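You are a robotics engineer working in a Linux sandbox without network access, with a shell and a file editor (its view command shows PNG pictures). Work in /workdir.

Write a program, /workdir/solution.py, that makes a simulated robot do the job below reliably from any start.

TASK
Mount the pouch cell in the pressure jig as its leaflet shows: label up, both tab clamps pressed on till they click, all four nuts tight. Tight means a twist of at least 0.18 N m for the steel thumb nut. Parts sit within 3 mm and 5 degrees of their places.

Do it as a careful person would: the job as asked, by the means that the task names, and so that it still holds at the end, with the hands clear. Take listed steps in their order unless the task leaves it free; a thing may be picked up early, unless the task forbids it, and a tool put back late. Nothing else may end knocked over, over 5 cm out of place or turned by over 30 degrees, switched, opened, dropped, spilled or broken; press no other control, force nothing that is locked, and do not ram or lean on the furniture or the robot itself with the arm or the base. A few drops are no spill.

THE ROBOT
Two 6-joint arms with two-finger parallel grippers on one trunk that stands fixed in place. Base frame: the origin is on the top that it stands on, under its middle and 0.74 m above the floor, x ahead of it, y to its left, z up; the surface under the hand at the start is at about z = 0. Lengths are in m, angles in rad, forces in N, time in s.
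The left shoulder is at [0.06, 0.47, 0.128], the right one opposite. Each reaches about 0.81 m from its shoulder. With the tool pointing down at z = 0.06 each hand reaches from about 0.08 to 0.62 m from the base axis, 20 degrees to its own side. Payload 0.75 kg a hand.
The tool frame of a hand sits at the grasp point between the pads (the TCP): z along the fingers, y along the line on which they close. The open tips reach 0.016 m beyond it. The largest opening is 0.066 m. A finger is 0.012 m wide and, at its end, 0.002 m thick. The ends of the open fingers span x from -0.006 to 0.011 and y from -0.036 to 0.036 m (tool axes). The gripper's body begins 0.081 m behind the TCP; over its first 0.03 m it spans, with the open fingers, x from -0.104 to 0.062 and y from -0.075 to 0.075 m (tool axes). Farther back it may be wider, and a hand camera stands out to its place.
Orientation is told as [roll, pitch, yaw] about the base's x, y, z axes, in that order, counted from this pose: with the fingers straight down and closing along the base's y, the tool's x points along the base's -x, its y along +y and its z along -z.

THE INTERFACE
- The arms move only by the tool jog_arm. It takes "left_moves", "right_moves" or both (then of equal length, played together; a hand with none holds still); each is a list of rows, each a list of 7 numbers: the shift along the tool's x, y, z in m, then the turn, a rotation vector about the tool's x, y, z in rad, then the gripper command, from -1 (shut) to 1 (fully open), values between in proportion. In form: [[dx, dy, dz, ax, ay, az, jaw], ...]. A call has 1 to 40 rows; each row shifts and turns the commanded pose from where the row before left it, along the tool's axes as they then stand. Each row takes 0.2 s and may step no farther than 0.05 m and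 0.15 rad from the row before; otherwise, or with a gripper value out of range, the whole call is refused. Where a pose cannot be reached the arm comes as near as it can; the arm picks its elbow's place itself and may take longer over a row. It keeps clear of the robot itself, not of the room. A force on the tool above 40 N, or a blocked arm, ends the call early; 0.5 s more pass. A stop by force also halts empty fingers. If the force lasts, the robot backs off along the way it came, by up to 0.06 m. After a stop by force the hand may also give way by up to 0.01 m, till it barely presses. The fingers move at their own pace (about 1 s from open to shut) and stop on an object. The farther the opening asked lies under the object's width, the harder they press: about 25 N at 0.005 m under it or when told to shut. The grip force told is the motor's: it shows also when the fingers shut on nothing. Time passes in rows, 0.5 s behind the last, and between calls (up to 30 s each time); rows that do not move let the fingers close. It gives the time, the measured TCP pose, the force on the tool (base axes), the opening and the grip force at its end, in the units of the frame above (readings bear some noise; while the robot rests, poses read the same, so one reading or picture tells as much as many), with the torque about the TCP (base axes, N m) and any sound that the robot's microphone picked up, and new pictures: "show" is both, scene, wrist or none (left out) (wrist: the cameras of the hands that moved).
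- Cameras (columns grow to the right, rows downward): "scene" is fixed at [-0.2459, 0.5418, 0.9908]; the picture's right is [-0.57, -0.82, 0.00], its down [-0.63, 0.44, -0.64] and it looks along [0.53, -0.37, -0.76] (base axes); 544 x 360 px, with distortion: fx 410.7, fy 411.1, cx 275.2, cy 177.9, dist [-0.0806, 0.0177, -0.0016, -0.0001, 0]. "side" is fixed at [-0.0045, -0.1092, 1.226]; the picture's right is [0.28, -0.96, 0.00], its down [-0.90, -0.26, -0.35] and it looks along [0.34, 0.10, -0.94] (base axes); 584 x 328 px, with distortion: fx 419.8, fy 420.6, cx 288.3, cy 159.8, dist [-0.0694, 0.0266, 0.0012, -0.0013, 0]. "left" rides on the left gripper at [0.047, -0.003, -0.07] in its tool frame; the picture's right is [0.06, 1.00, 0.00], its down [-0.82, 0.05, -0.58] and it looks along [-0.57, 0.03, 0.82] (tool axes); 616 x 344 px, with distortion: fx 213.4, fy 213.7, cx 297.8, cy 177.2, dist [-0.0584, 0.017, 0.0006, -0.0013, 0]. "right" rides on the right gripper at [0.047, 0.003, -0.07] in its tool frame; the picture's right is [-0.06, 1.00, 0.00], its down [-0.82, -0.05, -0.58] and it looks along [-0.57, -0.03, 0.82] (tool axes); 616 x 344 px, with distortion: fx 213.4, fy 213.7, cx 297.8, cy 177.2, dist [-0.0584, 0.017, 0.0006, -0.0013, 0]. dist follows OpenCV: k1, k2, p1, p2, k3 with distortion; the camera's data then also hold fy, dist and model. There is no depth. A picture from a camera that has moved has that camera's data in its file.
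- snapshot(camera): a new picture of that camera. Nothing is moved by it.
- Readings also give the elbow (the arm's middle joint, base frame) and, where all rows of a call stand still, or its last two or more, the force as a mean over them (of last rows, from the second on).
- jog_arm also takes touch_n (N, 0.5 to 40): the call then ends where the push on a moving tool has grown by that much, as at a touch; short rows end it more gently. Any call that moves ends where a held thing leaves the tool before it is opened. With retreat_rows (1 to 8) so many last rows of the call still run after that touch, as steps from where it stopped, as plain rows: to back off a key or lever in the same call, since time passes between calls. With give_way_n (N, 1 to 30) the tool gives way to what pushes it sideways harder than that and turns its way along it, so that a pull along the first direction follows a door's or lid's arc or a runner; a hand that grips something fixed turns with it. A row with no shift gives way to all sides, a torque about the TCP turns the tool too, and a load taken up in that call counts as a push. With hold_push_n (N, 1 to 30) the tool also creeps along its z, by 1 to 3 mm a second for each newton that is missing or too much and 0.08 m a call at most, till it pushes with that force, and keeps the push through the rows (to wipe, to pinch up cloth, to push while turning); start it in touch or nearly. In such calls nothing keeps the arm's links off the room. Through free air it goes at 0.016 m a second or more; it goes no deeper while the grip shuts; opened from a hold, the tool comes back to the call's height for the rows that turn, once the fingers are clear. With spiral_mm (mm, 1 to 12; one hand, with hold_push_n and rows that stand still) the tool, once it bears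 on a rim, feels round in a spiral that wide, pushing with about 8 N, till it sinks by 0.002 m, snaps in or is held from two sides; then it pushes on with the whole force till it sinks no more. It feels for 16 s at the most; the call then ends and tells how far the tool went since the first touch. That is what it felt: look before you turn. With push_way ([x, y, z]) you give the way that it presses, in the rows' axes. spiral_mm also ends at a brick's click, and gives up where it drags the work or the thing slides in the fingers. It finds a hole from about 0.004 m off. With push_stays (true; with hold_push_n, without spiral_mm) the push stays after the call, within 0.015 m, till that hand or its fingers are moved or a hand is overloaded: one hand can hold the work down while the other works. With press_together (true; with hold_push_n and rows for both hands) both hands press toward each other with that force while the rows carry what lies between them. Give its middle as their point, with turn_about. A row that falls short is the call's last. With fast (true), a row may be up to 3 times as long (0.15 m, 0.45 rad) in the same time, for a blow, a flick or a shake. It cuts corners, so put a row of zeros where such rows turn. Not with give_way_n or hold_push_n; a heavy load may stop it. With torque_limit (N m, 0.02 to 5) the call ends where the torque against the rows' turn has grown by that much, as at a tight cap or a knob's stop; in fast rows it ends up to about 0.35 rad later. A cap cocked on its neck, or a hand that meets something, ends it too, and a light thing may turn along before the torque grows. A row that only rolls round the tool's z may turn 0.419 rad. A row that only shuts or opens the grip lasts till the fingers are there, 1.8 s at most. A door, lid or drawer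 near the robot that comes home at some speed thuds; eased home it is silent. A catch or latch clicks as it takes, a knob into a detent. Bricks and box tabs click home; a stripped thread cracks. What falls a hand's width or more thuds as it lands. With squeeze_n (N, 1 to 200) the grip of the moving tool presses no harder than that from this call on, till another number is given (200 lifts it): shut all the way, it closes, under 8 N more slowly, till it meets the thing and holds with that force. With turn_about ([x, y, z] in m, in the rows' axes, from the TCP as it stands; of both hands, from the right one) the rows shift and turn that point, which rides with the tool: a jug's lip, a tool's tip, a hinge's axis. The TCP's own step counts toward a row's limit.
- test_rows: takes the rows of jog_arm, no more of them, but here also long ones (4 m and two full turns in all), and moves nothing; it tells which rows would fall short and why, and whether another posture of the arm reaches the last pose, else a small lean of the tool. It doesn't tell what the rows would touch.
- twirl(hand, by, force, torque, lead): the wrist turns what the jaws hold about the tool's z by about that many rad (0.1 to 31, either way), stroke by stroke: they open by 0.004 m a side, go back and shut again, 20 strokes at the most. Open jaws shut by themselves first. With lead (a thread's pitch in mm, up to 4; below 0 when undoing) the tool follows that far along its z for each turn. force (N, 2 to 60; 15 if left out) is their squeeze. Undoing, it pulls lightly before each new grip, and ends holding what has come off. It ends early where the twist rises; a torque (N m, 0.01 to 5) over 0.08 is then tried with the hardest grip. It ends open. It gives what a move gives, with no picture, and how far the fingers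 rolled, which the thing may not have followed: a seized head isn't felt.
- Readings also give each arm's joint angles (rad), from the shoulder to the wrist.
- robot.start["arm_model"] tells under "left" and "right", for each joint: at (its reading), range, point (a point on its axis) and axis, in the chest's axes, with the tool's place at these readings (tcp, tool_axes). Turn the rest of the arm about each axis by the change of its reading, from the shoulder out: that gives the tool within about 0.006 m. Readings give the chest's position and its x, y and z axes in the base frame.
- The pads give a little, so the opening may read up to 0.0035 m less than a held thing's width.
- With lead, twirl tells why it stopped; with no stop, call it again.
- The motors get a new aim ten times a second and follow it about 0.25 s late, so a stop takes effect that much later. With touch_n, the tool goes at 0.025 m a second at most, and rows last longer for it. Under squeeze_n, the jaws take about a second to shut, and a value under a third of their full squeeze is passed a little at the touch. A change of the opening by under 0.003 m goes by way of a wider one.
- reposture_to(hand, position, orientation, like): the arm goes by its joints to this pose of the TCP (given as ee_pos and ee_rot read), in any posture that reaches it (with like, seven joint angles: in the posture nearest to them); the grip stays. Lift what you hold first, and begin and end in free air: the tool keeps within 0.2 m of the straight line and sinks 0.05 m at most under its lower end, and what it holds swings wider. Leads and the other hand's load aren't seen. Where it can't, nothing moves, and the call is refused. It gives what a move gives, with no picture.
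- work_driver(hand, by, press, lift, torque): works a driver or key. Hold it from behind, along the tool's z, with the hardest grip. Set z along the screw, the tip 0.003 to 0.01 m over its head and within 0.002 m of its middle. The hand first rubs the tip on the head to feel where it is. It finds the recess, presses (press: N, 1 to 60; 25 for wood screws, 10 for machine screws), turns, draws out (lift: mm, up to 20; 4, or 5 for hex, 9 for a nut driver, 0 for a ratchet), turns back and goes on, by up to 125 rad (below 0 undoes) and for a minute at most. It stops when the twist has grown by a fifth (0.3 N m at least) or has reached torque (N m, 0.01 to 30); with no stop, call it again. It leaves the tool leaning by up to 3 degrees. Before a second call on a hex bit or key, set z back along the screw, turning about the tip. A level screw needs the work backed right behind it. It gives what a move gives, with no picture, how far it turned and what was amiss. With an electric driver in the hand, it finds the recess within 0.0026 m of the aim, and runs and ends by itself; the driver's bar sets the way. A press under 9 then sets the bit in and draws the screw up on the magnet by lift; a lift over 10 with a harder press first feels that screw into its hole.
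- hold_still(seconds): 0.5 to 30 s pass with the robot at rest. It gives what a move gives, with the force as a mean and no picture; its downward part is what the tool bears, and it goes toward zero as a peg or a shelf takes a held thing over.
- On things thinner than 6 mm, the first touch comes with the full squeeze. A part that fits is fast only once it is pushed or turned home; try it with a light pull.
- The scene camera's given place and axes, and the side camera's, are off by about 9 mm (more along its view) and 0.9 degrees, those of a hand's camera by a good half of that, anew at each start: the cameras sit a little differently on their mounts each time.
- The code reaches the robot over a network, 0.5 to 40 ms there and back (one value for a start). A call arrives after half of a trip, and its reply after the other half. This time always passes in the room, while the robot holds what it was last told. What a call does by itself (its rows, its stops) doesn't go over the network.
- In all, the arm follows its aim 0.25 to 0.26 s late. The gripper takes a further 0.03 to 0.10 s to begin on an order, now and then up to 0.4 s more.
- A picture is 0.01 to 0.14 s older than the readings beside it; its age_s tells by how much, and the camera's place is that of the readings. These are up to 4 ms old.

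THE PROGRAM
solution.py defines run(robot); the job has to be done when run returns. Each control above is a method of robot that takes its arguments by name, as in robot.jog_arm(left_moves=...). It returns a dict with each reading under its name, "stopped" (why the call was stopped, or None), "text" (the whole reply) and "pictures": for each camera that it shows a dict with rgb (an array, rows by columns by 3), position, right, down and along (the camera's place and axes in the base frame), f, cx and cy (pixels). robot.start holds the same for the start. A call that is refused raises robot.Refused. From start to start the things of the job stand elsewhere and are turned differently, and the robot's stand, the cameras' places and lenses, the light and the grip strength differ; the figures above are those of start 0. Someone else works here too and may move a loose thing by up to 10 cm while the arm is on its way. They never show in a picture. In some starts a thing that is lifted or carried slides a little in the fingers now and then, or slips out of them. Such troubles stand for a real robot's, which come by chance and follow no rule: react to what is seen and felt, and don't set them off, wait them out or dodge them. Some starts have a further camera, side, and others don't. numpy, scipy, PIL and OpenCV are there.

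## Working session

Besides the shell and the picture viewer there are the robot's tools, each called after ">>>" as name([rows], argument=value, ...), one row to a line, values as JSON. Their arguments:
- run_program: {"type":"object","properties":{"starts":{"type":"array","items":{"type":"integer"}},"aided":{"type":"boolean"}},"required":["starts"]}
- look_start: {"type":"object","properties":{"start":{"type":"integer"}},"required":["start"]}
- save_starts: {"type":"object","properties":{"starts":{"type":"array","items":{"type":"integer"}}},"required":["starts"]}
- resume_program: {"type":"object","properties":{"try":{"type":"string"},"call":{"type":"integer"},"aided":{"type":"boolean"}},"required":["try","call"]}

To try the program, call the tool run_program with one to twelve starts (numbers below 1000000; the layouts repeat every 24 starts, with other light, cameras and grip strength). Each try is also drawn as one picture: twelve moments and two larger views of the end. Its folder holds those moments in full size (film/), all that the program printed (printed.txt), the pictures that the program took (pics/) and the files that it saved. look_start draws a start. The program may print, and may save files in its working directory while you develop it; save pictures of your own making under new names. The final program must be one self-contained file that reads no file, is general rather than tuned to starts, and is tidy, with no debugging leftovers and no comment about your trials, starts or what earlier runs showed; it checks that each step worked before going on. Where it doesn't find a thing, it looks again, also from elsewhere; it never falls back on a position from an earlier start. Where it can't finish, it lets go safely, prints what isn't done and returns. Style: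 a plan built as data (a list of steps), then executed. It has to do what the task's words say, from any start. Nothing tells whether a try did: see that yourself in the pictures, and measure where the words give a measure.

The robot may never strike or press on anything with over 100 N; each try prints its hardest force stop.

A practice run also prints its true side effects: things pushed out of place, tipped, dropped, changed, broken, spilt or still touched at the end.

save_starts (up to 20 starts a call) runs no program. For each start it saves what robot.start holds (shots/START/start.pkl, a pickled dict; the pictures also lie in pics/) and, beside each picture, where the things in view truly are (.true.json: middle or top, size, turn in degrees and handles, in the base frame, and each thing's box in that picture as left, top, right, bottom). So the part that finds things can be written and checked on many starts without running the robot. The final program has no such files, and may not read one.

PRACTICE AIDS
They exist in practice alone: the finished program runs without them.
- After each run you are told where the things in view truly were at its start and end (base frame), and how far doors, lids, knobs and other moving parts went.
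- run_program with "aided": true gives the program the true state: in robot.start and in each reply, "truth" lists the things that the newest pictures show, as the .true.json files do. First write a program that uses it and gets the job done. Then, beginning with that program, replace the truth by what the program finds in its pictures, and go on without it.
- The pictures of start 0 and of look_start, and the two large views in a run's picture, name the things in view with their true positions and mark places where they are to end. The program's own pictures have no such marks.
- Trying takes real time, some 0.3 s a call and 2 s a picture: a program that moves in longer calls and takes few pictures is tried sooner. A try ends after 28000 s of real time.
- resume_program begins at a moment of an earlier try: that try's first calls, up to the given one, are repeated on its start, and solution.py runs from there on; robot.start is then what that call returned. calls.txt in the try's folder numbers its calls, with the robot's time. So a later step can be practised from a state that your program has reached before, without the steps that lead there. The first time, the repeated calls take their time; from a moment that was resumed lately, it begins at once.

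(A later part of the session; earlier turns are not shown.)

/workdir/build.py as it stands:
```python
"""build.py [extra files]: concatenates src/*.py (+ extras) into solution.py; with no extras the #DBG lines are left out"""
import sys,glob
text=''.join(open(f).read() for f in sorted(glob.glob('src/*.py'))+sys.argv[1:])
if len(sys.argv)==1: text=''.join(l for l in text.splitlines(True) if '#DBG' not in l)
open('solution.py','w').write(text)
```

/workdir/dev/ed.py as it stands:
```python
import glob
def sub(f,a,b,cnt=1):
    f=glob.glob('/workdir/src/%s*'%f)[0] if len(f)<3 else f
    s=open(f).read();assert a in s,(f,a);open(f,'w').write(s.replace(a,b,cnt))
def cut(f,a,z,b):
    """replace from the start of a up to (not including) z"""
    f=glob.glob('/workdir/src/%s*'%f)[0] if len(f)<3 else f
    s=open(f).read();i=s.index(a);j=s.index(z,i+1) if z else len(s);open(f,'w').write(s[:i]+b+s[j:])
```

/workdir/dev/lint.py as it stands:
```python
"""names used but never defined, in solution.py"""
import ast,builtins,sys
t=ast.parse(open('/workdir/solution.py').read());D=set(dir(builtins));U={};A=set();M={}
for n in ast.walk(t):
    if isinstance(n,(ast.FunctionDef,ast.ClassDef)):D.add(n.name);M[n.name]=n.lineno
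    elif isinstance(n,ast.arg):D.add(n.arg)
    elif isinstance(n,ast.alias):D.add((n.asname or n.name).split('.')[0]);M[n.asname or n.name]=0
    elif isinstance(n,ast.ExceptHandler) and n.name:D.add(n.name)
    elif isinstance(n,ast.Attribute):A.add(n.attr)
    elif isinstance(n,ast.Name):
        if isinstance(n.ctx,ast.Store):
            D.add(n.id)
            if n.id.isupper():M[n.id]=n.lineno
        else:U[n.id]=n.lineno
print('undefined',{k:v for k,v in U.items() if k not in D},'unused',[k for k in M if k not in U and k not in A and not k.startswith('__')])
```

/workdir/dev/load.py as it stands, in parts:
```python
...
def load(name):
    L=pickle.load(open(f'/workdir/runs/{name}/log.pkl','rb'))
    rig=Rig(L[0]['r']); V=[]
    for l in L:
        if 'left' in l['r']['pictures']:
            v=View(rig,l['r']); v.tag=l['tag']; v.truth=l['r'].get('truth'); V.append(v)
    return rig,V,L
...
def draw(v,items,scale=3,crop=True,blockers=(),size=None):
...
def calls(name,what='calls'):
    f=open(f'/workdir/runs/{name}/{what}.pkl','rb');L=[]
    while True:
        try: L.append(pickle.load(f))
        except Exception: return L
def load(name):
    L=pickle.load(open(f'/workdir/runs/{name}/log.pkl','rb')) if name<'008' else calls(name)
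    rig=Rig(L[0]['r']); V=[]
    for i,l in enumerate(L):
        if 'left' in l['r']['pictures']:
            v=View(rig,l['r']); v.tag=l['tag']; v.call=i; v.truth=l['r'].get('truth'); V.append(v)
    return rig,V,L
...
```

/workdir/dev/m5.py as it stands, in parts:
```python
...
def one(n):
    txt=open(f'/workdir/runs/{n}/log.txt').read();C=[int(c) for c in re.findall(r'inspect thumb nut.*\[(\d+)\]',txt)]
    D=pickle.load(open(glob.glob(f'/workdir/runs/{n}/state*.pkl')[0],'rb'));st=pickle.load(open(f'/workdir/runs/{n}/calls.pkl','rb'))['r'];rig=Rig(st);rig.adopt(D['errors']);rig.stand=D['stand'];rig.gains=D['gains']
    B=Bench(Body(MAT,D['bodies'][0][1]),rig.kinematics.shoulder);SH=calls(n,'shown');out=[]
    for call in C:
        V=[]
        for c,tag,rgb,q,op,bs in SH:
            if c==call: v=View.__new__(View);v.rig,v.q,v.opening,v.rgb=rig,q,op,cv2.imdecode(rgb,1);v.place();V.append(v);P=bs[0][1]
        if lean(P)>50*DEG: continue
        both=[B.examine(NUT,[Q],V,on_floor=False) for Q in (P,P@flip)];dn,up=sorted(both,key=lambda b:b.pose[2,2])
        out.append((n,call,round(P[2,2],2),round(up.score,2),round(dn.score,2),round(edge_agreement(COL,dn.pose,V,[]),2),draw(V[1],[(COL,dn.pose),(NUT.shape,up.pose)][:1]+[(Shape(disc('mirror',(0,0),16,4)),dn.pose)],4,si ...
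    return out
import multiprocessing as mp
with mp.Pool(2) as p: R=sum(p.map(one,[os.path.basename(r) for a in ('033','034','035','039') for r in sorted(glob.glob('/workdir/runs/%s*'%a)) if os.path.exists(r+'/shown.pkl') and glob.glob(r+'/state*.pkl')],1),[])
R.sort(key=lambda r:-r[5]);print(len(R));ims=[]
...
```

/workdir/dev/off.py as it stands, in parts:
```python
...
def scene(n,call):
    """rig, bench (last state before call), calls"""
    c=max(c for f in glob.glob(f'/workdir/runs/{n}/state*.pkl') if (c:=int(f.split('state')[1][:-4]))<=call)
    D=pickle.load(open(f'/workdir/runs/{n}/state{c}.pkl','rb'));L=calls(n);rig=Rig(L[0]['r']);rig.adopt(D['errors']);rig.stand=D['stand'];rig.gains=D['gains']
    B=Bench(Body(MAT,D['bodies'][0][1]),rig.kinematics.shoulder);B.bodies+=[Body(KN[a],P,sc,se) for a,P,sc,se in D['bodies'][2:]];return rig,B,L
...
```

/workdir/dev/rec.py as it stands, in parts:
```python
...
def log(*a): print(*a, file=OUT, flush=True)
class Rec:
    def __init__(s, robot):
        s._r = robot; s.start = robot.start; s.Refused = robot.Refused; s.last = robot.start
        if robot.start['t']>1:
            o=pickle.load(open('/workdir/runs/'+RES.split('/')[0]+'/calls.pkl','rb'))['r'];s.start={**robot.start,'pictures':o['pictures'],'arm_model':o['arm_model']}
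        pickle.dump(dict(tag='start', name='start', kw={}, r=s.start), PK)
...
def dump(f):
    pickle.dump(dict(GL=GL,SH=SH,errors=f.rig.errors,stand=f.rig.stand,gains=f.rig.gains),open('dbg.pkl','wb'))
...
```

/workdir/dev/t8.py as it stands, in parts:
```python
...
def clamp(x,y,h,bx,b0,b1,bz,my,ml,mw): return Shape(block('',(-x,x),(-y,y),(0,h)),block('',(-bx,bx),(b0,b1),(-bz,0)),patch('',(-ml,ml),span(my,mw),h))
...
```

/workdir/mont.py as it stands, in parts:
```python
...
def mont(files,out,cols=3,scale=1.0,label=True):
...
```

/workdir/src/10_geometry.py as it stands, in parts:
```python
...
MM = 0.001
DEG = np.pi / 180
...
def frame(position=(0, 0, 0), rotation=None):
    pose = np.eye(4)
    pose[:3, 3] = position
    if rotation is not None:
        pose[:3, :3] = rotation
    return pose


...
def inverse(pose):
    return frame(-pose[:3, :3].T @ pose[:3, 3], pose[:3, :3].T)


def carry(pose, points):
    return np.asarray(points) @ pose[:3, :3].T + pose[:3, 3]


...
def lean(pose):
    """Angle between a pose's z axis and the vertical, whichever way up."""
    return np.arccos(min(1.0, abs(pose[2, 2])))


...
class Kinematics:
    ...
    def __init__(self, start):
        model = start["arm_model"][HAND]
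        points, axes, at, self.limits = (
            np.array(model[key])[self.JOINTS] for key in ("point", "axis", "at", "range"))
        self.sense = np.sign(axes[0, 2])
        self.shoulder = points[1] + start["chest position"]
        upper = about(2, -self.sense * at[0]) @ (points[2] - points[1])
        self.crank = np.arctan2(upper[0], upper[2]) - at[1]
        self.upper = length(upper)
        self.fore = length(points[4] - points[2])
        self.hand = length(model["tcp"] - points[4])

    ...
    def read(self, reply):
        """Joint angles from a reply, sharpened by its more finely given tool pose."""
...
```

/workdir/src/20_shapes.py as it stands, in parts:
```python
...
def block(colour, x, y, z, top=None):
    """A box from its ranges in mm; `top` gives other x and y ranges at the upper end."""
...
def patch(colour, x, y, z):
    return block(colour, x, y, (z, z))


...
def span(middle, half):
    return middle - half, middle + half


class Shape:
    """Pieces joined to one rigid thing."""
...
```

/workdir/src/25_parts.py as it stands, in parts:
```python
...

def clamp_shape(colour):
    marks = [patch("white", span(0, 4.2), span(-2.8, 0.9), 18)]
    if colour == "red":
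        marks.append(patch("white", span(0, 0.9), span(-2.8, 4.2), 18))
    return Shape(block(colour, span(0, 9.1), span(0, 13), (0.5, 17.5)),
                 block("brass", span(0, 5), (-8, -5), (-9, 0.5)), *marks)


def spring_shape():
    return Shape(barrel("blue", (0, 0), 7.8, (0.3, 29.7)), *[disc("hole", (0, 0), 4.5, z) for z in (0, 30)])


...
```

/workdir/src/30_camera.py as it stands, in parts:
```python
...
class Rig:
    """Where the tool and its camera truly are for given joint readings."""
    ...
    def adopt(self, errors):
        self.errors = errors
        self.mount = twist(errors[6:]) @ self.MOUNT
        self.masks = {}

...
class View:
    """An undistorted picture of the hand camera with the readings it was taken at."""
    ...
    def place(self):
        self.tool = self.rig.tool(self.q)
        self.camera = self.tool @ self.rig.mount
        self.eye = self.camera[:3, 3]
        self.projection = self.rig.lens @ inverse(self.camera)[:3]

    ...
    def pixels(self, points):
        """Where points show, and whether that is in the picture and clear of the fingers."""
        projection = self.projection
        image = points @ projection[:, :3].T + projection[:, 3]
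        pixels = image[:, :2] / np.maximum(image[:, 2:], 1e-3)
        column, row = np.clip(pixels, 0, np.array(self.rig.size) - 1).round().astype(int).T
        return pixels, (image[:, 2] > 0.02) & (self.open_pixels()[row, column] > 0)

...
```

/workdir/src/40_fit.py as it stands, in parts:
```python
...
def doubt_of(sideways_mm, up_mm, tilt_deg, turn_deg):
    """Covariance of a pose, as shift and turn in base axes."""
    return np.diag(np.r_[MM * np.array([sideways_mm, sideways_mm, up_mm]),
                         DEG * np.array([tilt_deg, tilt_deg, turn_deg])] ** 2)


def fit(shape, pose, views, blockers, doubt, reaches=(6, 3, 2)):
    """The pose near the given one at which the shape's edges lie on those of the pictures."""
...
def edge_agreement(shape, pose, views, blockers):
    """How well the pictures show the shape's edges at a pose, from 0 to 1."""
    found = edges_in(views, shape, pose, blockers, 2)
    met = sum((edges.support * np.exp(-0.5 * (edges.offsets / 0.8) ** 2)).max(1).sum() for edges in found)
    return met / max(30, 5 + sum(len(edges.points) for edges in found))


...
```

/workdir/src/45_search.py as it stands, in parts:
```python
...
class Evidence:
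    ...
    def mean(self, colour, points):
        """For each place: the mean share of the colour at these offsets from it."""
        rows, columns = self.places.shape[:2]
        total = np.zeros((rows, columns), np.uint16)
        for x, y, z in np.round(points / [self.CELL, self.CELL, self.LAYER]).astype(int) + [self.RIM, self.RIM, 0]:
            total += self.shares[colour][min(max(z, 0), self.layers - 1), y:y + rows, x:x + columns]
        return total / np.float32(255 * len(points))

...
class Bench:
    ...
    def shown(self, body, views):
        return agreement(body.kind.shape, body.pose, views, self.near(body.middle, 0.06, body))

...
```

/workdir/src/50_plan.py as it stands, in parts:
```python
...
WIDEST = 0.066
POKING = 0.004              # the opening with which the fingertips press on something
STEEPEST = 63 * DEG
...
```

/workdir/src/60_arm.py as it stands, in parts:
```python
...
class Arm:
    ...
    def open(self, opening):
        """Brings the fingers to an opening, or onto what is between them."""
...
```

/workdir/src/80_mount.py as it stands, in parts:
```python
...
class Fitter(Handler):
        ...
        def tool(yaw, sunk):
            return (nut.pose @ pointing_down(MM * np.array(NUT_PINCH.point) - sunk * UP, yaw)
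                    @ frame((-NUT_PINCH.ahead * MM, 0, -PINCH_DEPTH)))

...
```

View /workdir/v/a.png

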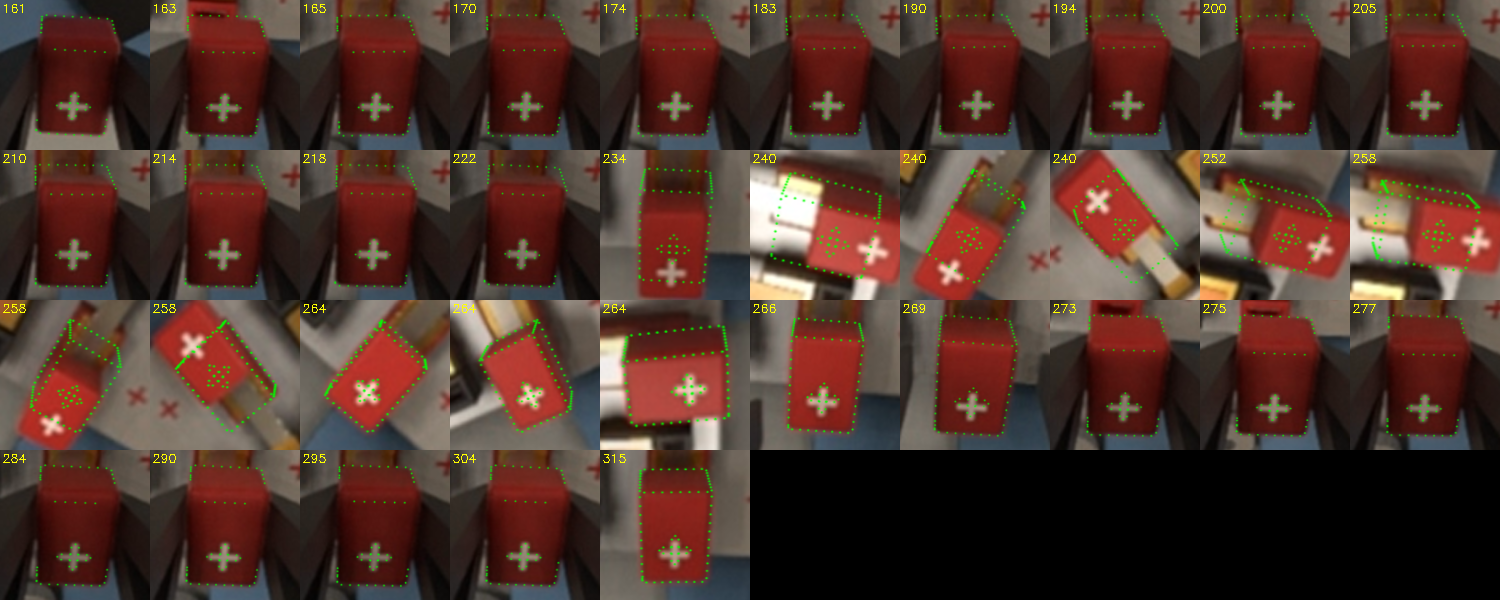

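```bash
cd /workdir/dev && cat > m6.py <<'E'
from off import *
import re
R=[]
for n in [os.path.basename(r) for a in ('033','035','036','037','039') for r in sorted(glob.glob('/workdir/runs/%s*'%a)) if os.path.exists(r+'/shown.pkl') and glob.glob(r+'/state*.pkl')]:
    txt=open(f'/workdir/runs/{n}/log.txt').read();SH=None
    for part in txt.split('== ')[1:]:
        if not part.startswith('press on') or '   enter' not in part: continue
        head=part[:part.index('   enter')];head=head[head.rindex('closed'):];C=[int(c) for c in re.findall(r'hold .*\[(\d+)\]\n',head)]
        if SH is None:
            D=pickle.load(open(glob.glob(f'/workdir/runs/{n}/state*.pkl')[0],'rb'));st=pickle.load(open(f'/workdir/runs/{n}/calls.pkl','rb'))['r'];rig=Rig(st);rig.adopt(D['errors']);rig.stand=D['stand'];rig.gains=D['gains'];SH=calls(n,'shown')
        S=[s for s in SH if s[0] in C];ne=part.split('VERIFY')[0].count('   enter')
        R.append(dict(n=n,st={k:st[k] for k in ('arm_model','chest position')}|{'pictures':{'left':st['pictures']['left']}},D={k:D[k] for k in ('errors','stand','gains')},S=S,ne=ne,kind=S[0][5][0][0],clip=re.findall(r'clip (\[.*?\])',part)[:1],force=head.split()[2]))
pickle.dump(R,open('held.pkl','wb'))
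E
python m6.py; cat > m7.py <<'E'
from off import *
R=pickle.load(open('held.pkl','rb'))
def mk(r):
    D=r['D'];rig=Rig(r['st']);rig.adopt(D['errors']);rig.stand=D['stand'];rig.gains=D['gains'];V=[]
    for c,tag,rgb,q,op,bs in r['S']:
        v=View.__new__(View);v.rig,v.q,v.opening,v.rgb=rig,q,op,cv2.imdecode(rgb,1);v.place();v.P=bs[0][1];v.T=inverse(v.tool)@v.P;V.append(v)
    return V
if __name__=='__main__':
  O=[]
  for r in R:
    V=mk(r);T=V[-1].T;side=int(round(np.degrees(np.arctan2(T[0,0],T[0,1]))/90))%4
    O.append((r['kind'][:3],side,r['n'][:3]+r['n'][9:],r['ne'],np.array([np.degrees(v.T[0,2]) for v in V]),np.degrees(T[1,2]),carry(T,(0,-6.5*MM,-9*MM))/MM))
  import itertools
  for k,g in itertools.groupby(sorted(O,key=lambda o:o[:2]),key=lambda o:o[:2]):
    g=list(g);print(k,len(g),'pitch',np.mean([o[4][[0,-1]] for o in g],0),np.std([o[4][[0,-1]] for o in g],0),'blade',np.mean([o[6] for o in g],0),np.std([o[6] for o in g],0))
    for o in g:
        if o[3]>1: print('    ',*o[2:5],'%.1f'%o[5],o[6])
E
python m7.py
```

```text
('bla', 0) 25 pitch [-0.4 -0.5] [0.7 1. ] blade [-5.6 -0.3 30.9] [2.3 0.4 0.9]
     03375 2 [-0.3 -0.9 -0.6] -0.8 [-6.   0.4 29.6]
     03384 2 [-0.  -0.1 -0. ] 2.3 [-6.8 -1.1 30.5]
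     03388 2 [-1.3 -1.2 -0.9] -0.1 [ 0.6 -0.2 31.1]
('bla', 2) 25 pitch [-1.3 -2.1] [0.4 1.1] blade [ 7.5 -0.3 30.8] [0.6 0.2 0.6]
     03374 2 [-1.8 -3.  -3.8] 0.3 [ 8.4 -0.3 30.6]
     039130 2 [-0.7 -3.3 -4.3] 0.8 [ 8.  -0.4 30.1]
('bla', 3) 5 pitch [ 0.7 -1.4] [1.8 1.1] blade [ 3.6 -7.1 32.1] [0.8 0.6 1.3]
('red', 0) 27 pitch [-3.7 -6. ] [1.5 1.4] blade [-3.4 -0.4 32.3] [2.3 0.6 1.2]
     03389 2 [-2.8 -4.4 -5. ] 2.3 [-3.8 -1.2 30.8]
     03392 8 [-4.  -5.1 -5.3] 3.3 [-4.9 -1.6 32.4]
     03580 4 [-4.8 -5.1 -5.6] -0.5 [-4.2 -0.2 31.9]
     03593 4 [-3.2 -5.4 -6. ] 1.4 [-4.9 -0.5 33.1]
     036104 12 [-4.5 -7.7 -9.3] 0.6 [-4.9 -0.3 32.8]
     037116 4 [-1.3 -3.3 -5. ] 2.9 [-3.8 -1.6 31.2]
     039128 12 [-5.  -6.7 -6.5] 3.6 [-3.9 -1.8 30.3]
('red', 1) 3 pitch [-0.4 -0.9] [0.1 0.2] blade [ 3.1  5.4 32.4] [0.4 1.1 0.1]
('red', 2) 24 pitch [0.3 0.1] [0.7 1.2] blade [ 6.7 -0.4 31.3] [0.7 0.6 0.7]
     03594 2 [-0.   0.7 -1. ] 5.9 [ 7.  -2.5 30.6]
     039131 4 [-0.2  0.5  0.6] 0.4 [ 7.1 -0.2 30.9]
```

```bash
cd /workdir/dev && cat > m8.py <<'E'
from m7 import *
ims=[];ims2=[]
for key,kind in (('039_start128','red'),('036_start104','red'),('039_start131','red'),('033_start84','bla'),('039_start130','bla')):
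    r=[r for r in R if r['n']==key and r['kind'][:3]==kind][0];v=mk(r)[-1];sh=KN[r['kind']].shape
    px=v.pixels(carry(v.P,sh.middle)[None])[0][0].astype(int)
    a=draw(v,[(sh,v.P)],3,False);b=cv2.resize(v.rgb[:,:,::-1],None,fx=3,fy=3,interpolation=cv2.INTER_CUBIC)
    for im,o in ((b,ims),(a,ims2)): o.append(cv2.convertScaleAbs(cv2.getRectSubPix(im,(300,360),(3.*px[0],3.*px[1])),alpha=1.8))
mont(ims+ims2,'/workdir/v/a.png',5)
E
python m8.py
```

```text
(no output)
```

View /workdir/v/a.png

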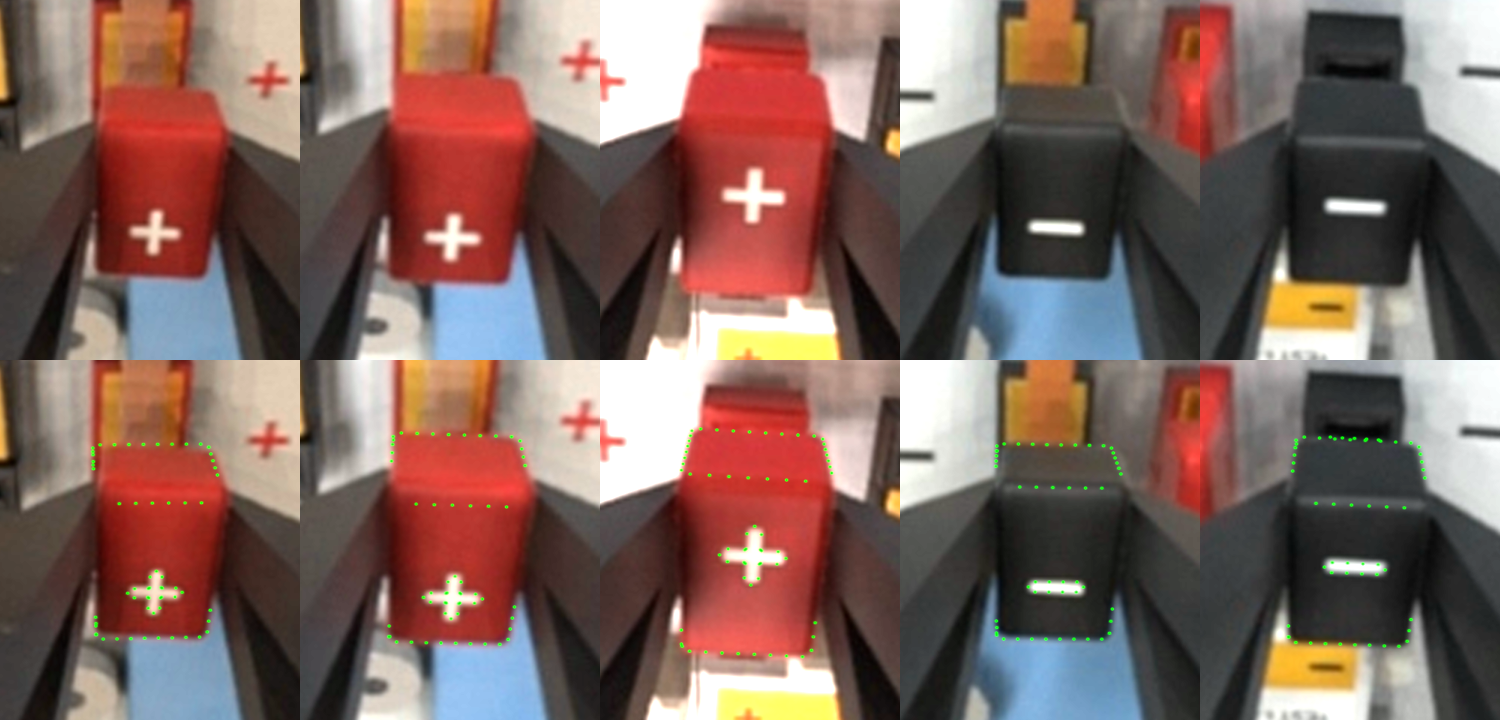

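```bash
cd /workdir/dev && cat > m9.py <<'E'
from m7 import *
def shape(colour,y,l=4.2,w=.9,hy=13,z0=.5,z1=17.5,hx=9.1):
    marks = [patch("white", span(0, l), span(y, w), 18)]
    if colour == "red": marks.append(patch("white", span(0, w), span(y, l), 18))
    return Shape(block(colour, span(0, hx), span(0, hy), (z0, z1)),block("brass", span(0, 5), (-8, -5), (-9, 0.5)), *marks)
VV=[(r,mk(r)) for r in R]
def test(colour,*a,**k):
    sh=shape(colour,*a,**k);O={0:[],2:[]}
    for r,V in VV:
        T=V[0].T;side=int(round(np.degrees(np.arctan2(T[0,0],T[0,1]))/90))%4
        if r['kind'][:3]!=colour[:3] or side%2: continue
        m=carry(T,sh.middle);T=frame(m,np.round(T[:3,:3]))@frame(-sh.middle);s=[]
        for v in V:
            P=fit(sh,v.tool@T,[v],[],doubt_of(2,1,4,4),(8,4,2,2));T=inverse(v.tool)@P;s.append(edge_agreement(sh,P,[v],[]))
        O[side].append([np.degrees(T[0,2]),np.degrees(T[1,2]),100*np.mean(s),carry(T,sh.middle)[2]/MM])
    print(colour,a,k,*[f'| {np.mean(O[s],0)} sd {np.std(O[s],0)[:2]}' for s in O],flush=True)
if __name__=='__main__':
  for y in (-2.8,-3.4,-3.7,-4,-4.3,-4.6): test('red',y)
  for y in (-1.9,-2.2,-2.5,-2.8,-3.1): test('black',y)
E
OMP_NUM_THREADS=1 python m9.py
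```

```text
red (-2.8,) {} | [-6.1  0.6 54.3 13.8] sd [1.4 0.9] | [ 0.   1.  58.5 13.4] sd [1.2 1.2]
red (-3.4,) {} | [-3.1  0.6 57.9 14. ] sd [1.3 0.9] | [-2.4  1.  60.5 13.4] sd [1.1 1. ]
red (-3.7,) {} | [-1.6  0.6 58.5 14. ] sd [1.7 0.9] | [-3.3  1.  60.3 13.2] sd [1.1 1.1]
red (-4,) {} | [ 0.5  0.5 59.  14. ] sd [1.7 0.8] | [-4.6  1.  59.1 13.2] sd [1.  1.1]
red (-4.3,) {} | [ 2.   0.7 59.  14. ] sd [1.7 1. ] | [-6.1  1.  60.3 13.2] sd [1.1 1.3]
red (-4.6,) {} | [ 3.4  0.6 59.  14. ] sd [1.9 1. ] | [-6.8  0.8 60.6 13.1] sd [1.1 1.1]
black (-1.9,) {} | [-4.7  0.5 63.3 12.7] sd [0.8 0.9] | [ 2.   0.6 67.4 13.1] sd [1.  0.6]
black (-2.2,) {} | [-4.1  0.4 65.  12.9] sd [0.5 0.7] | [ 0.3  0.6 69.6 13.3] sd [0.7 0.6]
black (-2.5,) {} | [-3.3  0.4 64.3 13. ] sd [0.7 0.8] | [-0.4  0.7 69.6 13.1] sd [0.6 0.6]
black (-2.8,) {} | [-0.5  0.3 64.8 12.9] sd [1.  0.7] | [-2.1  0.7 66.3 13.1] sd [1.1 0.6]
black (-3.1,) {} | [ 1.   0.3 66.4 13. ] sd [0.9 0.7] | [-3.8  0.8 68.  13.2] sd [0.8 0.6]
```

```bash
cd /workdir/dev && cat > m10.py <<'E'
from m9 import *
import re
C={'red':[],'bla':[]};seen=set()
for r in R:
    n=r['n']
    if n in seen or n<'035': continue
    seen.add(n);txt=open(f'/workdir/runs/{n}/log.txt').read();SH=calls(n,'shown')
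    for k,c in re.findall(r'inspect (red|black) tab clamp.*lean 2\d score 0.[3-9].*\[(\d+)\]',txt):
        C[k[:3]].append(mk(dict(r,S=[s for s in SH if s[0]==int(c)])))
def test3(colour,*a,**k):
    sh=shape(colour,*a,**k);O=[]
    for V in C[colour[:3]]:
        P=fit(sh,V[0].P,V,[],doubt_of(3,3,6,6),(3,2,2));O.append([100*edge_agreement(sh,P,V,[]),lean(P)/DEG])
    print(len(O),colour,a,k,np.round(np.mean(O,0),2).tolist(),np.std(O,0)[1].round(1),flush=True)
if __name__=='__main__':
  for y in (-2.8,-3.1,-3.4,-3.7,-4): test3('red',y)
  for y in (-2.2,-2.5,-2.8,-3.1): test3('black',y)
  for c,y in (('red',-3.5),('black',-2.7)):
    for k in (dict(hy=12.7),dict(hy=13.3),dict(z0=.9),dict(z0=.1),dict(z1=17.1),dict(z1=17.9),dict(l=3.9),dict(w=.75)): test3(c,y,**k);test(c,y,**k)
E
OMP_NUM_THREADS=1 python m10.py; grep -h '"name": "red tab clamp"' -A14 /workdir/shots/1/pics/*scene*.true.json | head -3 | cut -c1-50; python - <<'E'
import json,glob,collections
c=collections.Counter()
for f in glob.glob('/workdir/shots/*/pics/*scene*.true.json'):
    j=json.load(open(f));j=j if isinstance(j,list) else [v for v in j.values() if isinstance(v,list) and v and isinstance(v[0],dict)][0]
    c.update(t['tilt'] for t in j if 'clamp' in t['name'])
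print(c)
E
```

```text
60 red (-2.8,) {} [54.86, 22.5] 1.1
60 red (-3.1,) {} [55.67, 23.12] 0.9
60 red (-3.4,) {} [56.19, 23.91] 0.9
60 red (-3.7,) {} [56.4, 24.78] 0.9
60 red (-4,) {} [56.26, 25.71] 1.0
64 black (-2.2,) {} [61.63, 23.74] 0.9
64 black (-2.5,) {} [61.47, 24.67] 1.0
64 black (-2.8,) {} [61.12, 25.8] 1.1
64 black (-3.1,) {} [60.64, 26.71] 1.2
60 red (-3.5,) {'hy': 12.7} [56.0, 24.49] 0.9
red (-3.5,) {'hy': 12.7} | [-2.1  0.7 59.3 13.2] sd [1.5 0.8] | [-2.5  0.8 60.6 12.3] sd [1.  1.1]
60 red (-3.5,) {'hy': 13.3} [55.02, 23.78] 0.9
red (-3.5,) {'hy': 13.3} | [-3.2  0.6 55.3 14.8] sd [1.6 0.9] | [-3.   1.5 58.4 14.3] sd [1.1 1.1]
60 red (-3.5,) {'z0': 0.9} [56.24, 24.47] 0.8
red (-3.5,) {'z0': 0.9} | [-3.   0.6 58.  13.7] sd [1.5 0.8] | [-3.   1.1 60.4 12.9] sd [1.1 1.2]
60 red (-3.5,) {'z0': 0.1} [56.16, 23.93] 0.9
red (-3.5,) {'z0': 0.1} | [-2.2  0.5 57.7 14.3] sd [1.6 1. ] | [-2.4  1.1 60.1 13.8] sd [1.1 1. ]
60 red (-3.5,) {'z1': 17.1} [56.46, 23.91] 0.8
red (-3.5,) {'z1': 17.1} | [-1.6  0.6 58.  13.8] sd [1.7 0.9] | [-2.2  0.9 60.  13. ] sd [1.2 1.1]
60 red (-3.5,) {'z1': 17.9} [55.77, 24.46] 1.0
red (-3.5,) {'z1': 17.9} | [-3.3  0.7 56.7 14.2] sd [1.5 1. ] | [-3.2  1.1 59.5 13.6] sd [1.  1.1]
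60 red (-3.5,) {'l': 3.9} [56.74, 24.13] 0.8
red (-3.5,) {'l': 3.9} | [-2.2  0.5 58.  13.9] sd [1.6 0.9] | [-2.7  1.1 61.  13.2] sd [1.  1.1]
60 red (-3.5,) {'w': 0.75} [56.11, 24.2] 0.9
red (-3.5,) {'w': 0.75} | [-2.4  0.5 59.  13.9] sd [1.6 0.9] | [-2.7  1.  61.3 13.3] sd [1.1 1.1]
64 black (-2.7,) {'hy': 12.7} [62.76, 25.94] 1.0
black (-2.7,) {'hy': 12.7} | [-0.9  0.4 64.5 11.9] sd [1.3 0.7] | [-1.6  0.7 66.1 12.4] sd [1.1 0.6]
64 black (-2.7,) {'hy': 13.3} [58.05, 24.88] 1.3
black (-2.7,) {'hy': 13.3} | [-1.6  0.4 61.9 13.8] sd [1.3 0.9] | [-1.4  0.7 66.7 13.9] sd [0.7 0.7]
64 black (-2.7,) {'z0': 0.9} [61.64, 25.6] 1.0
black (-2.7,) {'z0': 0.9} | [-1.4  0.3 64.1 12.5] sd [1.2 0.7] | [-1.3  0.8 67.5 12.7] sd [0.8 0.7]
64 black (-2.7,) {'z0': 0.1} [60.65, 25.28] 1.0
black (-2.7,) {'z0': 0.1} | [-0.7  0.4 63.9 13.2] sd [1.2 0.8] | [-0.8  0.7 67.6 13.3] sd [0.6 0.6]
64 black (-2.7,) {'z1': 17.1} [62.62, 25.01] 0.8
black (-2.7,) {'z1': 17.1} | [-0.2  0.3 65.  12.6] sd [0.9 0.7] | [-0.5  0.7 69.7 12.9] sd [0.7 0.6]
64 black (-2.7,) {'z1': 17.9} [59.72, 25.8] 1.3
black (-2.7,) {'z1': 17.9} | [-3.3  0.4 64.  13.4] sd [0.6 0.8] | [-3.1  0.8 66.2 13.5] sd [1.  0.6]
64 black (-2.7,) {'l': 3.9} [61.39, 25.51] 1.0
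black (-2.7,) {'l': 3.9} | [-1.1  0.3 64.8 12.8] sd [1.2 0.7] | [-1.   0.8 68.2 13. ] sd [0.7 0.6]
64 black (-2.7,) {'w': 0.75} [60.62, 25.34] 1.0
black (-2.7,) {'w': 0.75} | [-1.   0.3 64.1 12.9] sd [1.3 0.7] | [-1.   0.7 67.3 13. ] sd [0.9 0.6]
{"time_s": 0.0, "things": [{"name": "jig base", "c
Counter({25: 38, 90: 6, 95: 1, 9: 1, 26: 1, 41: 1})
```

```bash
cd /workdir/dev && cat > m11.py <<'E'
from m10 import *
for k in (dict(hy=12.8,z0=.3,z1=17.,l=3.95),dict(hy=12.8,z0=.3,z1=16.7,l=3.95),dict(hy=12.85,z0=.4,z1=17.,l=3.9,w=.8,hx=9.25)):
  for c,y in (('red',-3.6),('red',-3.8),('black',-2.65)): test3(c,y,**k);test(c,y,**k)
E
OMP_NUM_THREADS=1 python m11.py
```

```text
60 red (-3.6,) {'hy': 12.8, 'z0': 0.3, 'z1': 17.0, 'l': 3.95} [56.77, 24.17] 0.8
red (-3.6,) {'hy': 12.8, 'z0': 0.3, 'z1': 17.0, 'l': 3.95} | [ 0.3  0.6 59.  13.1] sd [1.5 0.9] | [-2.1  0.9 61.4 12.5] sd [1.1 1.2]
60 red (-3.8,) {'hy': 12.8, 'z0': 0.3, 'z1': 17.0, 'l': 3.95} [56.75, 24.78] 0.8
red (-3.8,) {'hy': 12.8, 'z0': 0.3, 'z1': 17.0, 'l': 3.95} | [ 1.3  0.5 59.2 13.2] sd [1.5 0.9] | [-2.6  0.9 61.6 12.4] sd [1.1 1.2]
64 black (-2.65,) {'hy': 12.8, 'z0': 0.3, 'z1': 17.0, 'l': 3.95} [63.66, 25.07] 0.8
black (-2.65,) {'hy': 12.8, 'z0': 0.3, 'z1': 17.0, 'l': 3.95} | [ 0.2  0.1 65.6 12. ] sd [0.9 0.8] | [ 0.3  0.9 70.  12.4] sd [0.7 0.6]
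60 red (-3.6,) {'hy': 12.8, 'z0': 0.3, 'z1': 16.7, 'l': 3.95} [56.39, 23.9] 0.8
red (-3.6,) {'hy': 12.8, 'z0': 0.3, 'z1': 16.7, 'l': 3.95} | [ 1.1  0.5 58.7 13. ] sd [1.5 0.8] | [-1.5  0.9 60.4 12.3] sd [1.2 1.3]
60 red (-3.8,) {'hy': 12.8, 'z0': 0.3, 'z1': 16.7, 'l': 3.95} [56.52, 24.53] 0.8
red (-3.8,) {'hy': 12.8, 'z0': 0.3, 'z1': 16.7, 'l': 3.95} | [ 1.9  0.5 58.4 13.1] sd [1.5 0.8] | [-2.2  0.9 61.1 12.3] sd [1.2 1.2]
64 black (-2.65,) {'hy': 12.8, 'z0': 0.3, 'z1': 16.7, 'l': 3.95} [64.03, 24.72] 0.7
black (-2.65,) {'hy': 12.8, 'z0': 0.3, 'z1': 16.7, 'l': 3.95} | [ 0.9 -0.  65.  11.9] sd [0.7 0.7] | [ 0.8  0.8 68.9 12.4] sd [0.7 0.5]
60 red (-3.6,) {'hy': 12.85, 'z0': 0.4, 'z1': 17.0, 'l': 3.9, 'w': 0.8, 'hx': 9.25} [56.66, 24.18] 0.9
red (-3.6,) {'hy': 12.85, 'z0': 0.4, 'z1': 17.0, 'l': 3.9, 'w': 0.8, 'hx': 9.25} | [ 0.4  0.5 58.8 13.7] sd [1.5 0.9] | [-1.9  1.  61.8 12.9] sd [1.1 1.2]
60 red (-3.8,) {'hy': 12.85, 'z0': 0.4, 'z1': 17.0, 'l': 3.9, 'w': 0.8, 'hx': 9.25} [56.59, 24.76] 0.9
red (-3.8,) {'hy': 12.85, 'z0': 0.4, 'z1': 17.0, 'l': 3.9, 'w': 0.8, 'hx': 9.25} | [ 1.6  0.5 59.2 13.8] sd [1.6 0.9] | [-2.5  0.9 62.  12.8] sd [1.2 1.2]
64 black (-2.65,) {'hy': 12.85, 'z0': 0.4, 'z1': 17.0, 'l': 3.9, 'w': 0.8, 'hx': 9.25} [62.07, 25.01] 0.8
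black (-2.65,) {'hy': 12.85, 'z0': 0.4, 'z1': 17.0, 'l': 3.9, 'w': 0.8, 'hx': 9.25} | [ 0.3  0.1 63.7 12.4] sd [1.  1.1] | [ 0.8  0.9 67.5 13. ] sd [0.8 0.6]
```

```bash
cd /workdir/dev && cat > e1.py <<'E'
from ed import *
cut('25','def clamp_shape','def spring_shape','''def clamp_shape(colour):
    bars = [(3.95, -3.5, 0.9), (0.9, -3.5, 3.95)] if colour == "red" else [(3.95, -2.65, 0.9)]
    return Shape(block(colour, span(0, 9.15), span(0, 12.85), (0.3, 17)),
                 block("brass", span(0, 5), (-8, -5), (-9, 0.3)),
                 *[patch("white", span(0, half_x), span(y, half_y), 18) for half_x, y, half_y in bars])


''')
E
python e1.py; cd ..; grep -B5 -h "no longer where" runs/03[3-9]*/log.txt | grep -c TROUBLE; for f in runs/03[3-9]*/log.txt; do grep -B4 -A4 "TROUBLE.*no longer where" $f | grep -v "jig\|VERIFY\|== \|hold" | cut -c1-125 | sed "s/^/${f:5:3}${f:14:3} /"; done | grep -v "^036\|^037108" | head -100
```

```text
22
037110  inspect black tab clamp [176.   65.2   9.3] moved [ 1.5 -1.6 -3.5] lean 90 score 0.38 [192]
037110  plan None (3.5, 45)
037110   confirm [-0.8  0.3  0.2] 0.28
037110   confirm [-0.1  0.3  0.4] 0.17
037110 TROUBLE press on the black clamp the black tab clamp is no longer where it was [197] ['clip_on', 'bring', 'bring', 'fetch', '
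037110  inspect black tab clamp [175.9  65.3   9.4] moved [ 0.8 -0.5 -0.5] lean 90 score 0.35 [213]
037110  plan None (2.1, 40)
037110   confirm [ 0.2 -0.2  0.1] 0.29
037115  inspect black tab clamp [545.9 -32.5  19.8] moved [-0.1  0.3  1.1] lean 25 score 0.50 [299]
037115  plan None (4.9, 35)
037115   confirm [ 0.5 -0.8 -0.2] 0.33
037115   confirm [-0.2  0.  -0.1] 0.21
037115 TROUBLE press on the black clamp the black tab clamp is no longer where it was [304] ['clip_on', 'bring', 'bring', 'fetch', '
037115  inspect black tab clamp [546.2 -33.   19.2] moved [ 0.1  0.3 -0.4] lean 26 score 0.57 [320]
037115  plan None (5.6, 34)
037115   confirm [ 0.  -0.2  0. ] 0.60
037115 --
037115  inspect spring [324.1  55.2  21.1] moved [ 0.3 -0.4 -0.1] lean 0 score 0.47 [615]
037115  plan 0.2 None
037115   confirm [-0.1 -0.   0. ] 0.00
037115 TROUBLE put on spring 3 the spring is no longer where it was [617] ['thread_on', 'bring', 'bring', 'fetch', 'take', 'confirm'
037115  inspect spring [323.9  56.3  21. ] moved [-0.1  1.2 -0.1] lean 0 score 0.00 [633]
037115 top plate [(array([487.9, 127.5]), 0.72)]
039125  inspect thumb nut [300.3 309.4  15.1] moved [ 0.4 -0.3 -0. ] lean 0 score 0.67 [502]
039125  plan 6.5 (0.7, 15)
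039125   confirm [-0.1  0.2  0.1] 0.42
039125   confirm [-0.4 -0.2  0.1] 0.24
039125 TROUBLE screw on nut 2 the thumb nut is no longer where it was [507] ['screw_on', 'bring', 'fetch', 'take', 'confirm']
039125  inspect thumb nut [300.1 309.5  15.2] moved [ 0.4  0.  -0.1] lean 0 score 0.72 [523]
039125  plan 5.9 None
039125   confirm [-0.2 -0.   0.1] 0.59
039127  inspect black tab clamp [397.2 -89.   14.4] moved [ 0.2 -0.1  0.1] lean 25 score 0.40 [171]
039127  plan None (7.3, 32)
039127   confirm [ 0.9 -1.3  0.1] 0.25
039127   confirm [-1.2  0.  -0. ] 0.04
039127 TROUBLE press on the black clamp the black tab clamp is no longer where it was [176] ['clip_on', 'bring', 'fetch', 'take', 'c
039127  inspect black tab clamp [389.9 -93.6  13.2] moved [-6.9 -3.6 -1.2] lean 90 score 0.45 [192]
039127  plan None (1.3, 25)
039127   confirm [-0.2 -0.7 -0. ] 0.65
039128  inspect spring [563.5 -53.4  14.9] moved [ 0.1 -0.3 -0.3] lean 0 score 0.60 [502]
039128  plan None (3.1, 45)
039128   confirm [-0.1 -1.6  0.3] 0.52
039128   confirm [-0.6  1.2 -0.1] 0.24
039128 TROUBLE put on spring 4 the spring is no longer where it was [507] ['thread_on', 'bring', 'fetch', 'take', 'confirm']
039128  inspect spring [563.4 -53.2  15.2] moved [0.6 0.7 0.1] lean 0 score 0.61 [523]
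039128  plan None (4.6, 40)
039128   confirm [ 0.  -1.3  0. ] 0.53
039131  inspect black tab clamp [479.8  25.   20.2] moved [0.  0.1 0.2] lean 25 score 0.38 [150]
039131  plan None (5.2, 27)
039131   confirm [ 0.1  0.3 -0.1] 0.59
039131   confirm [-0.4  0.4 -0. ] 0.04
039131 TROUBLE press on the black clamp the black tab clamp is no longer where it was [155] ['clip_on', 'bring', 'fetch', 'take', 'c
039131  inspect black tab clamp [484.6  30.2  18.7] moved [ 5.2  4.4 -1.5] lean 89 score 0.37 [171]
039131  plan None (1.2, 12)
039131   confirm [ 0.1 -0.2  0. ] 0.53sed: -e expression #1, char 12: unknown option to 's'
sed: -e expression #1, char 12: unknown option to 's'
sed: -e expression #1, char 12: unknown option to 's'
sed: -e expression #1, char 12: unknown option to 's'
sed: -e expression #1, char 12: unknown option to 's'
sed: -e expression #1, char 12: unknown option to 's'
sed: -e expression #1, char 12: unknown option to 's'
sed: -e expression #1, char 12: unknown option to 's'
sed: -e expression #1, char 12: unknown option to 's'
sed: -e expression #1, char 12: unknown option to 's'
sed: -e expression #1, char 12: unknown option to 's'
sed: -e expression #1, char 12: unknown option to 's'
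sed: -e expression #1, char 12: unknown option to 's'
sed: -e expression #1, char 12: unknown option to 's'
sed: -e expression #1, char 12: unknown option to 's'
sed: -e expression #1, char 12: unknown option to 's'
sed: -e expression #1, char 12: unknown option to 's'
sed: -e expression #1, char 12: unknown option to 's'
sed: -e expression #1, char 12: unknown option to 's'
sed: -e expression #1, char 12: unknown option to 's'
sed: -e expression #1, char 12: unknown option to 's'
sed: -e expression #1, char 12: unknown option to 's'
sed: -e expression #1, char 12: unknown option to 's'
sed: -e expression #1, char 12: unknown option to 's'
sed: -e expression #1, char 12: unknown option to 's'
sed: -e expression #1, char 12: unknown option to 's'
sed: -e expression #1, char 12: unknown option to 's'
sed: -e expression #1, char 12: unknown option to 's'
sed: -e expression #1, char 12: unknown option to 's'
```

```bash
cd /workdir && ls && wc -l src/* && python build.py && python dev/lint.py; awk 'length>120' solution.py; wc -l solution.py; grep -n "def confirm" -A45 src/70_job.py
```

```text
build.py
dev
lg
mont.py
pics
runs
shots
solution.py
src
src_old1
src_old2
src_old3
src_old4
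src_old5
src_old6
st
start0
v
   173 src/10_geometry.py
   175 src/20_shapes.py
   179 src/25_parts.py
   134 src/30_camera.py
   158 src/40_fit.py
   277 src/45_search.py
   233 src/50_plan.py
   153 src/60_arm.py
   281 src/70_job.py
   375 src/80_mount.py
    68 src/90_run.py
  2206 total
undefined {} unused []
2169 solution.py
158:    def confirm(self, body):
159-        """Looks whether a body is still in its place, and sharpens its pose."""
160-        view = self.arm.look()
161-        blockers = self.bench.near(body.middle, 0.06, body)
162-        pose = fit(body.kind.shape, body.pose, [view], blockers, doubt_of(2, 0.3, 0.5, 3))
163-        score = agreement(body.kind.shape, pose, [view], blockers)
164-        log('  confirm',(pose-body.pose)[:3,3]/MM,'%.2f'%score) #DBG
165-        body.pose = pose
166-        SHOW([view],body) #DBG
167-        if score < min(0.5 * body.score, 1.2 * Bench.CONVINCING):
168-            raise Trouble(f"the {body.kind.name} is no longer where it was")
169-
170-    def take(self, body, grip):
171-        """Closes the fingers on a body and lifts it."""
172-        arm = self.arm
173-        arm.jaws = grip.gape
174-        self.travel(shifted(body.pose @ grip.taking, LIFT * UP))
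175-        if abs(arm.opening - grip.gape) > 1.5 * MM:
176-            arm.open(grip.gape)
177-        self.confirm(body)
178-        arm.glide(shifted(body.pose @ grip.taking, 0.6 * LIFT * UP))
179-        arm.glide(shifted(body.pose @ grip.taking, 4 * MM * UP))
180-        self.confirm(body)
181-        around = body.pose @ grip.taking
182-        arm.settle(around, 0.7 * MM)
183-        if length(arm.miss(around)) > 4 * MM:
184-            raise Trouble(f"the fingers do not get down round the {body.kind.name}")
185-        arm.open(grip.width - SQUEEZE)
186-        grip.hold = grip.hold @ twist(untwist(inverse(around) @ arm.tool) * [1, 0, 1, 0, 1, 0])
187-        self.held, self.grip = body, grip
188-        log('  closed %.1f %.1fN'%(arm.opening/MM,arm.reply['left_gripper_force'])) #DBG
189-        if not self.holding():
190-            raise Trouble(f"the fingers have not closed on the {body.kind.name} as they should")
191-        arm.glide(*self.raised(arm.tool, arm.tool[2, 3] + 0.9 * LIFT))
192-        self.check_hold(arm.look())
193-
194-    def holding(self):
195-        return -4.5 * MM < self.arm.opening - self.grip.width < 2.5 * MM
196-
197-    def check_hold(self, view, must_show=True):
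198-        """Measures how the held part sits in the fingers; gives the angle by which it has turned in them."""
199-        body, grip, shape = self.held, self.grip, self.held.kind.shape
200-        if not self.holding():
201-            raise Trouble(f"the fingers do not hold the {body.kind.name} as they should")
202-        found = []
203-        for slide in SLIDES:
```

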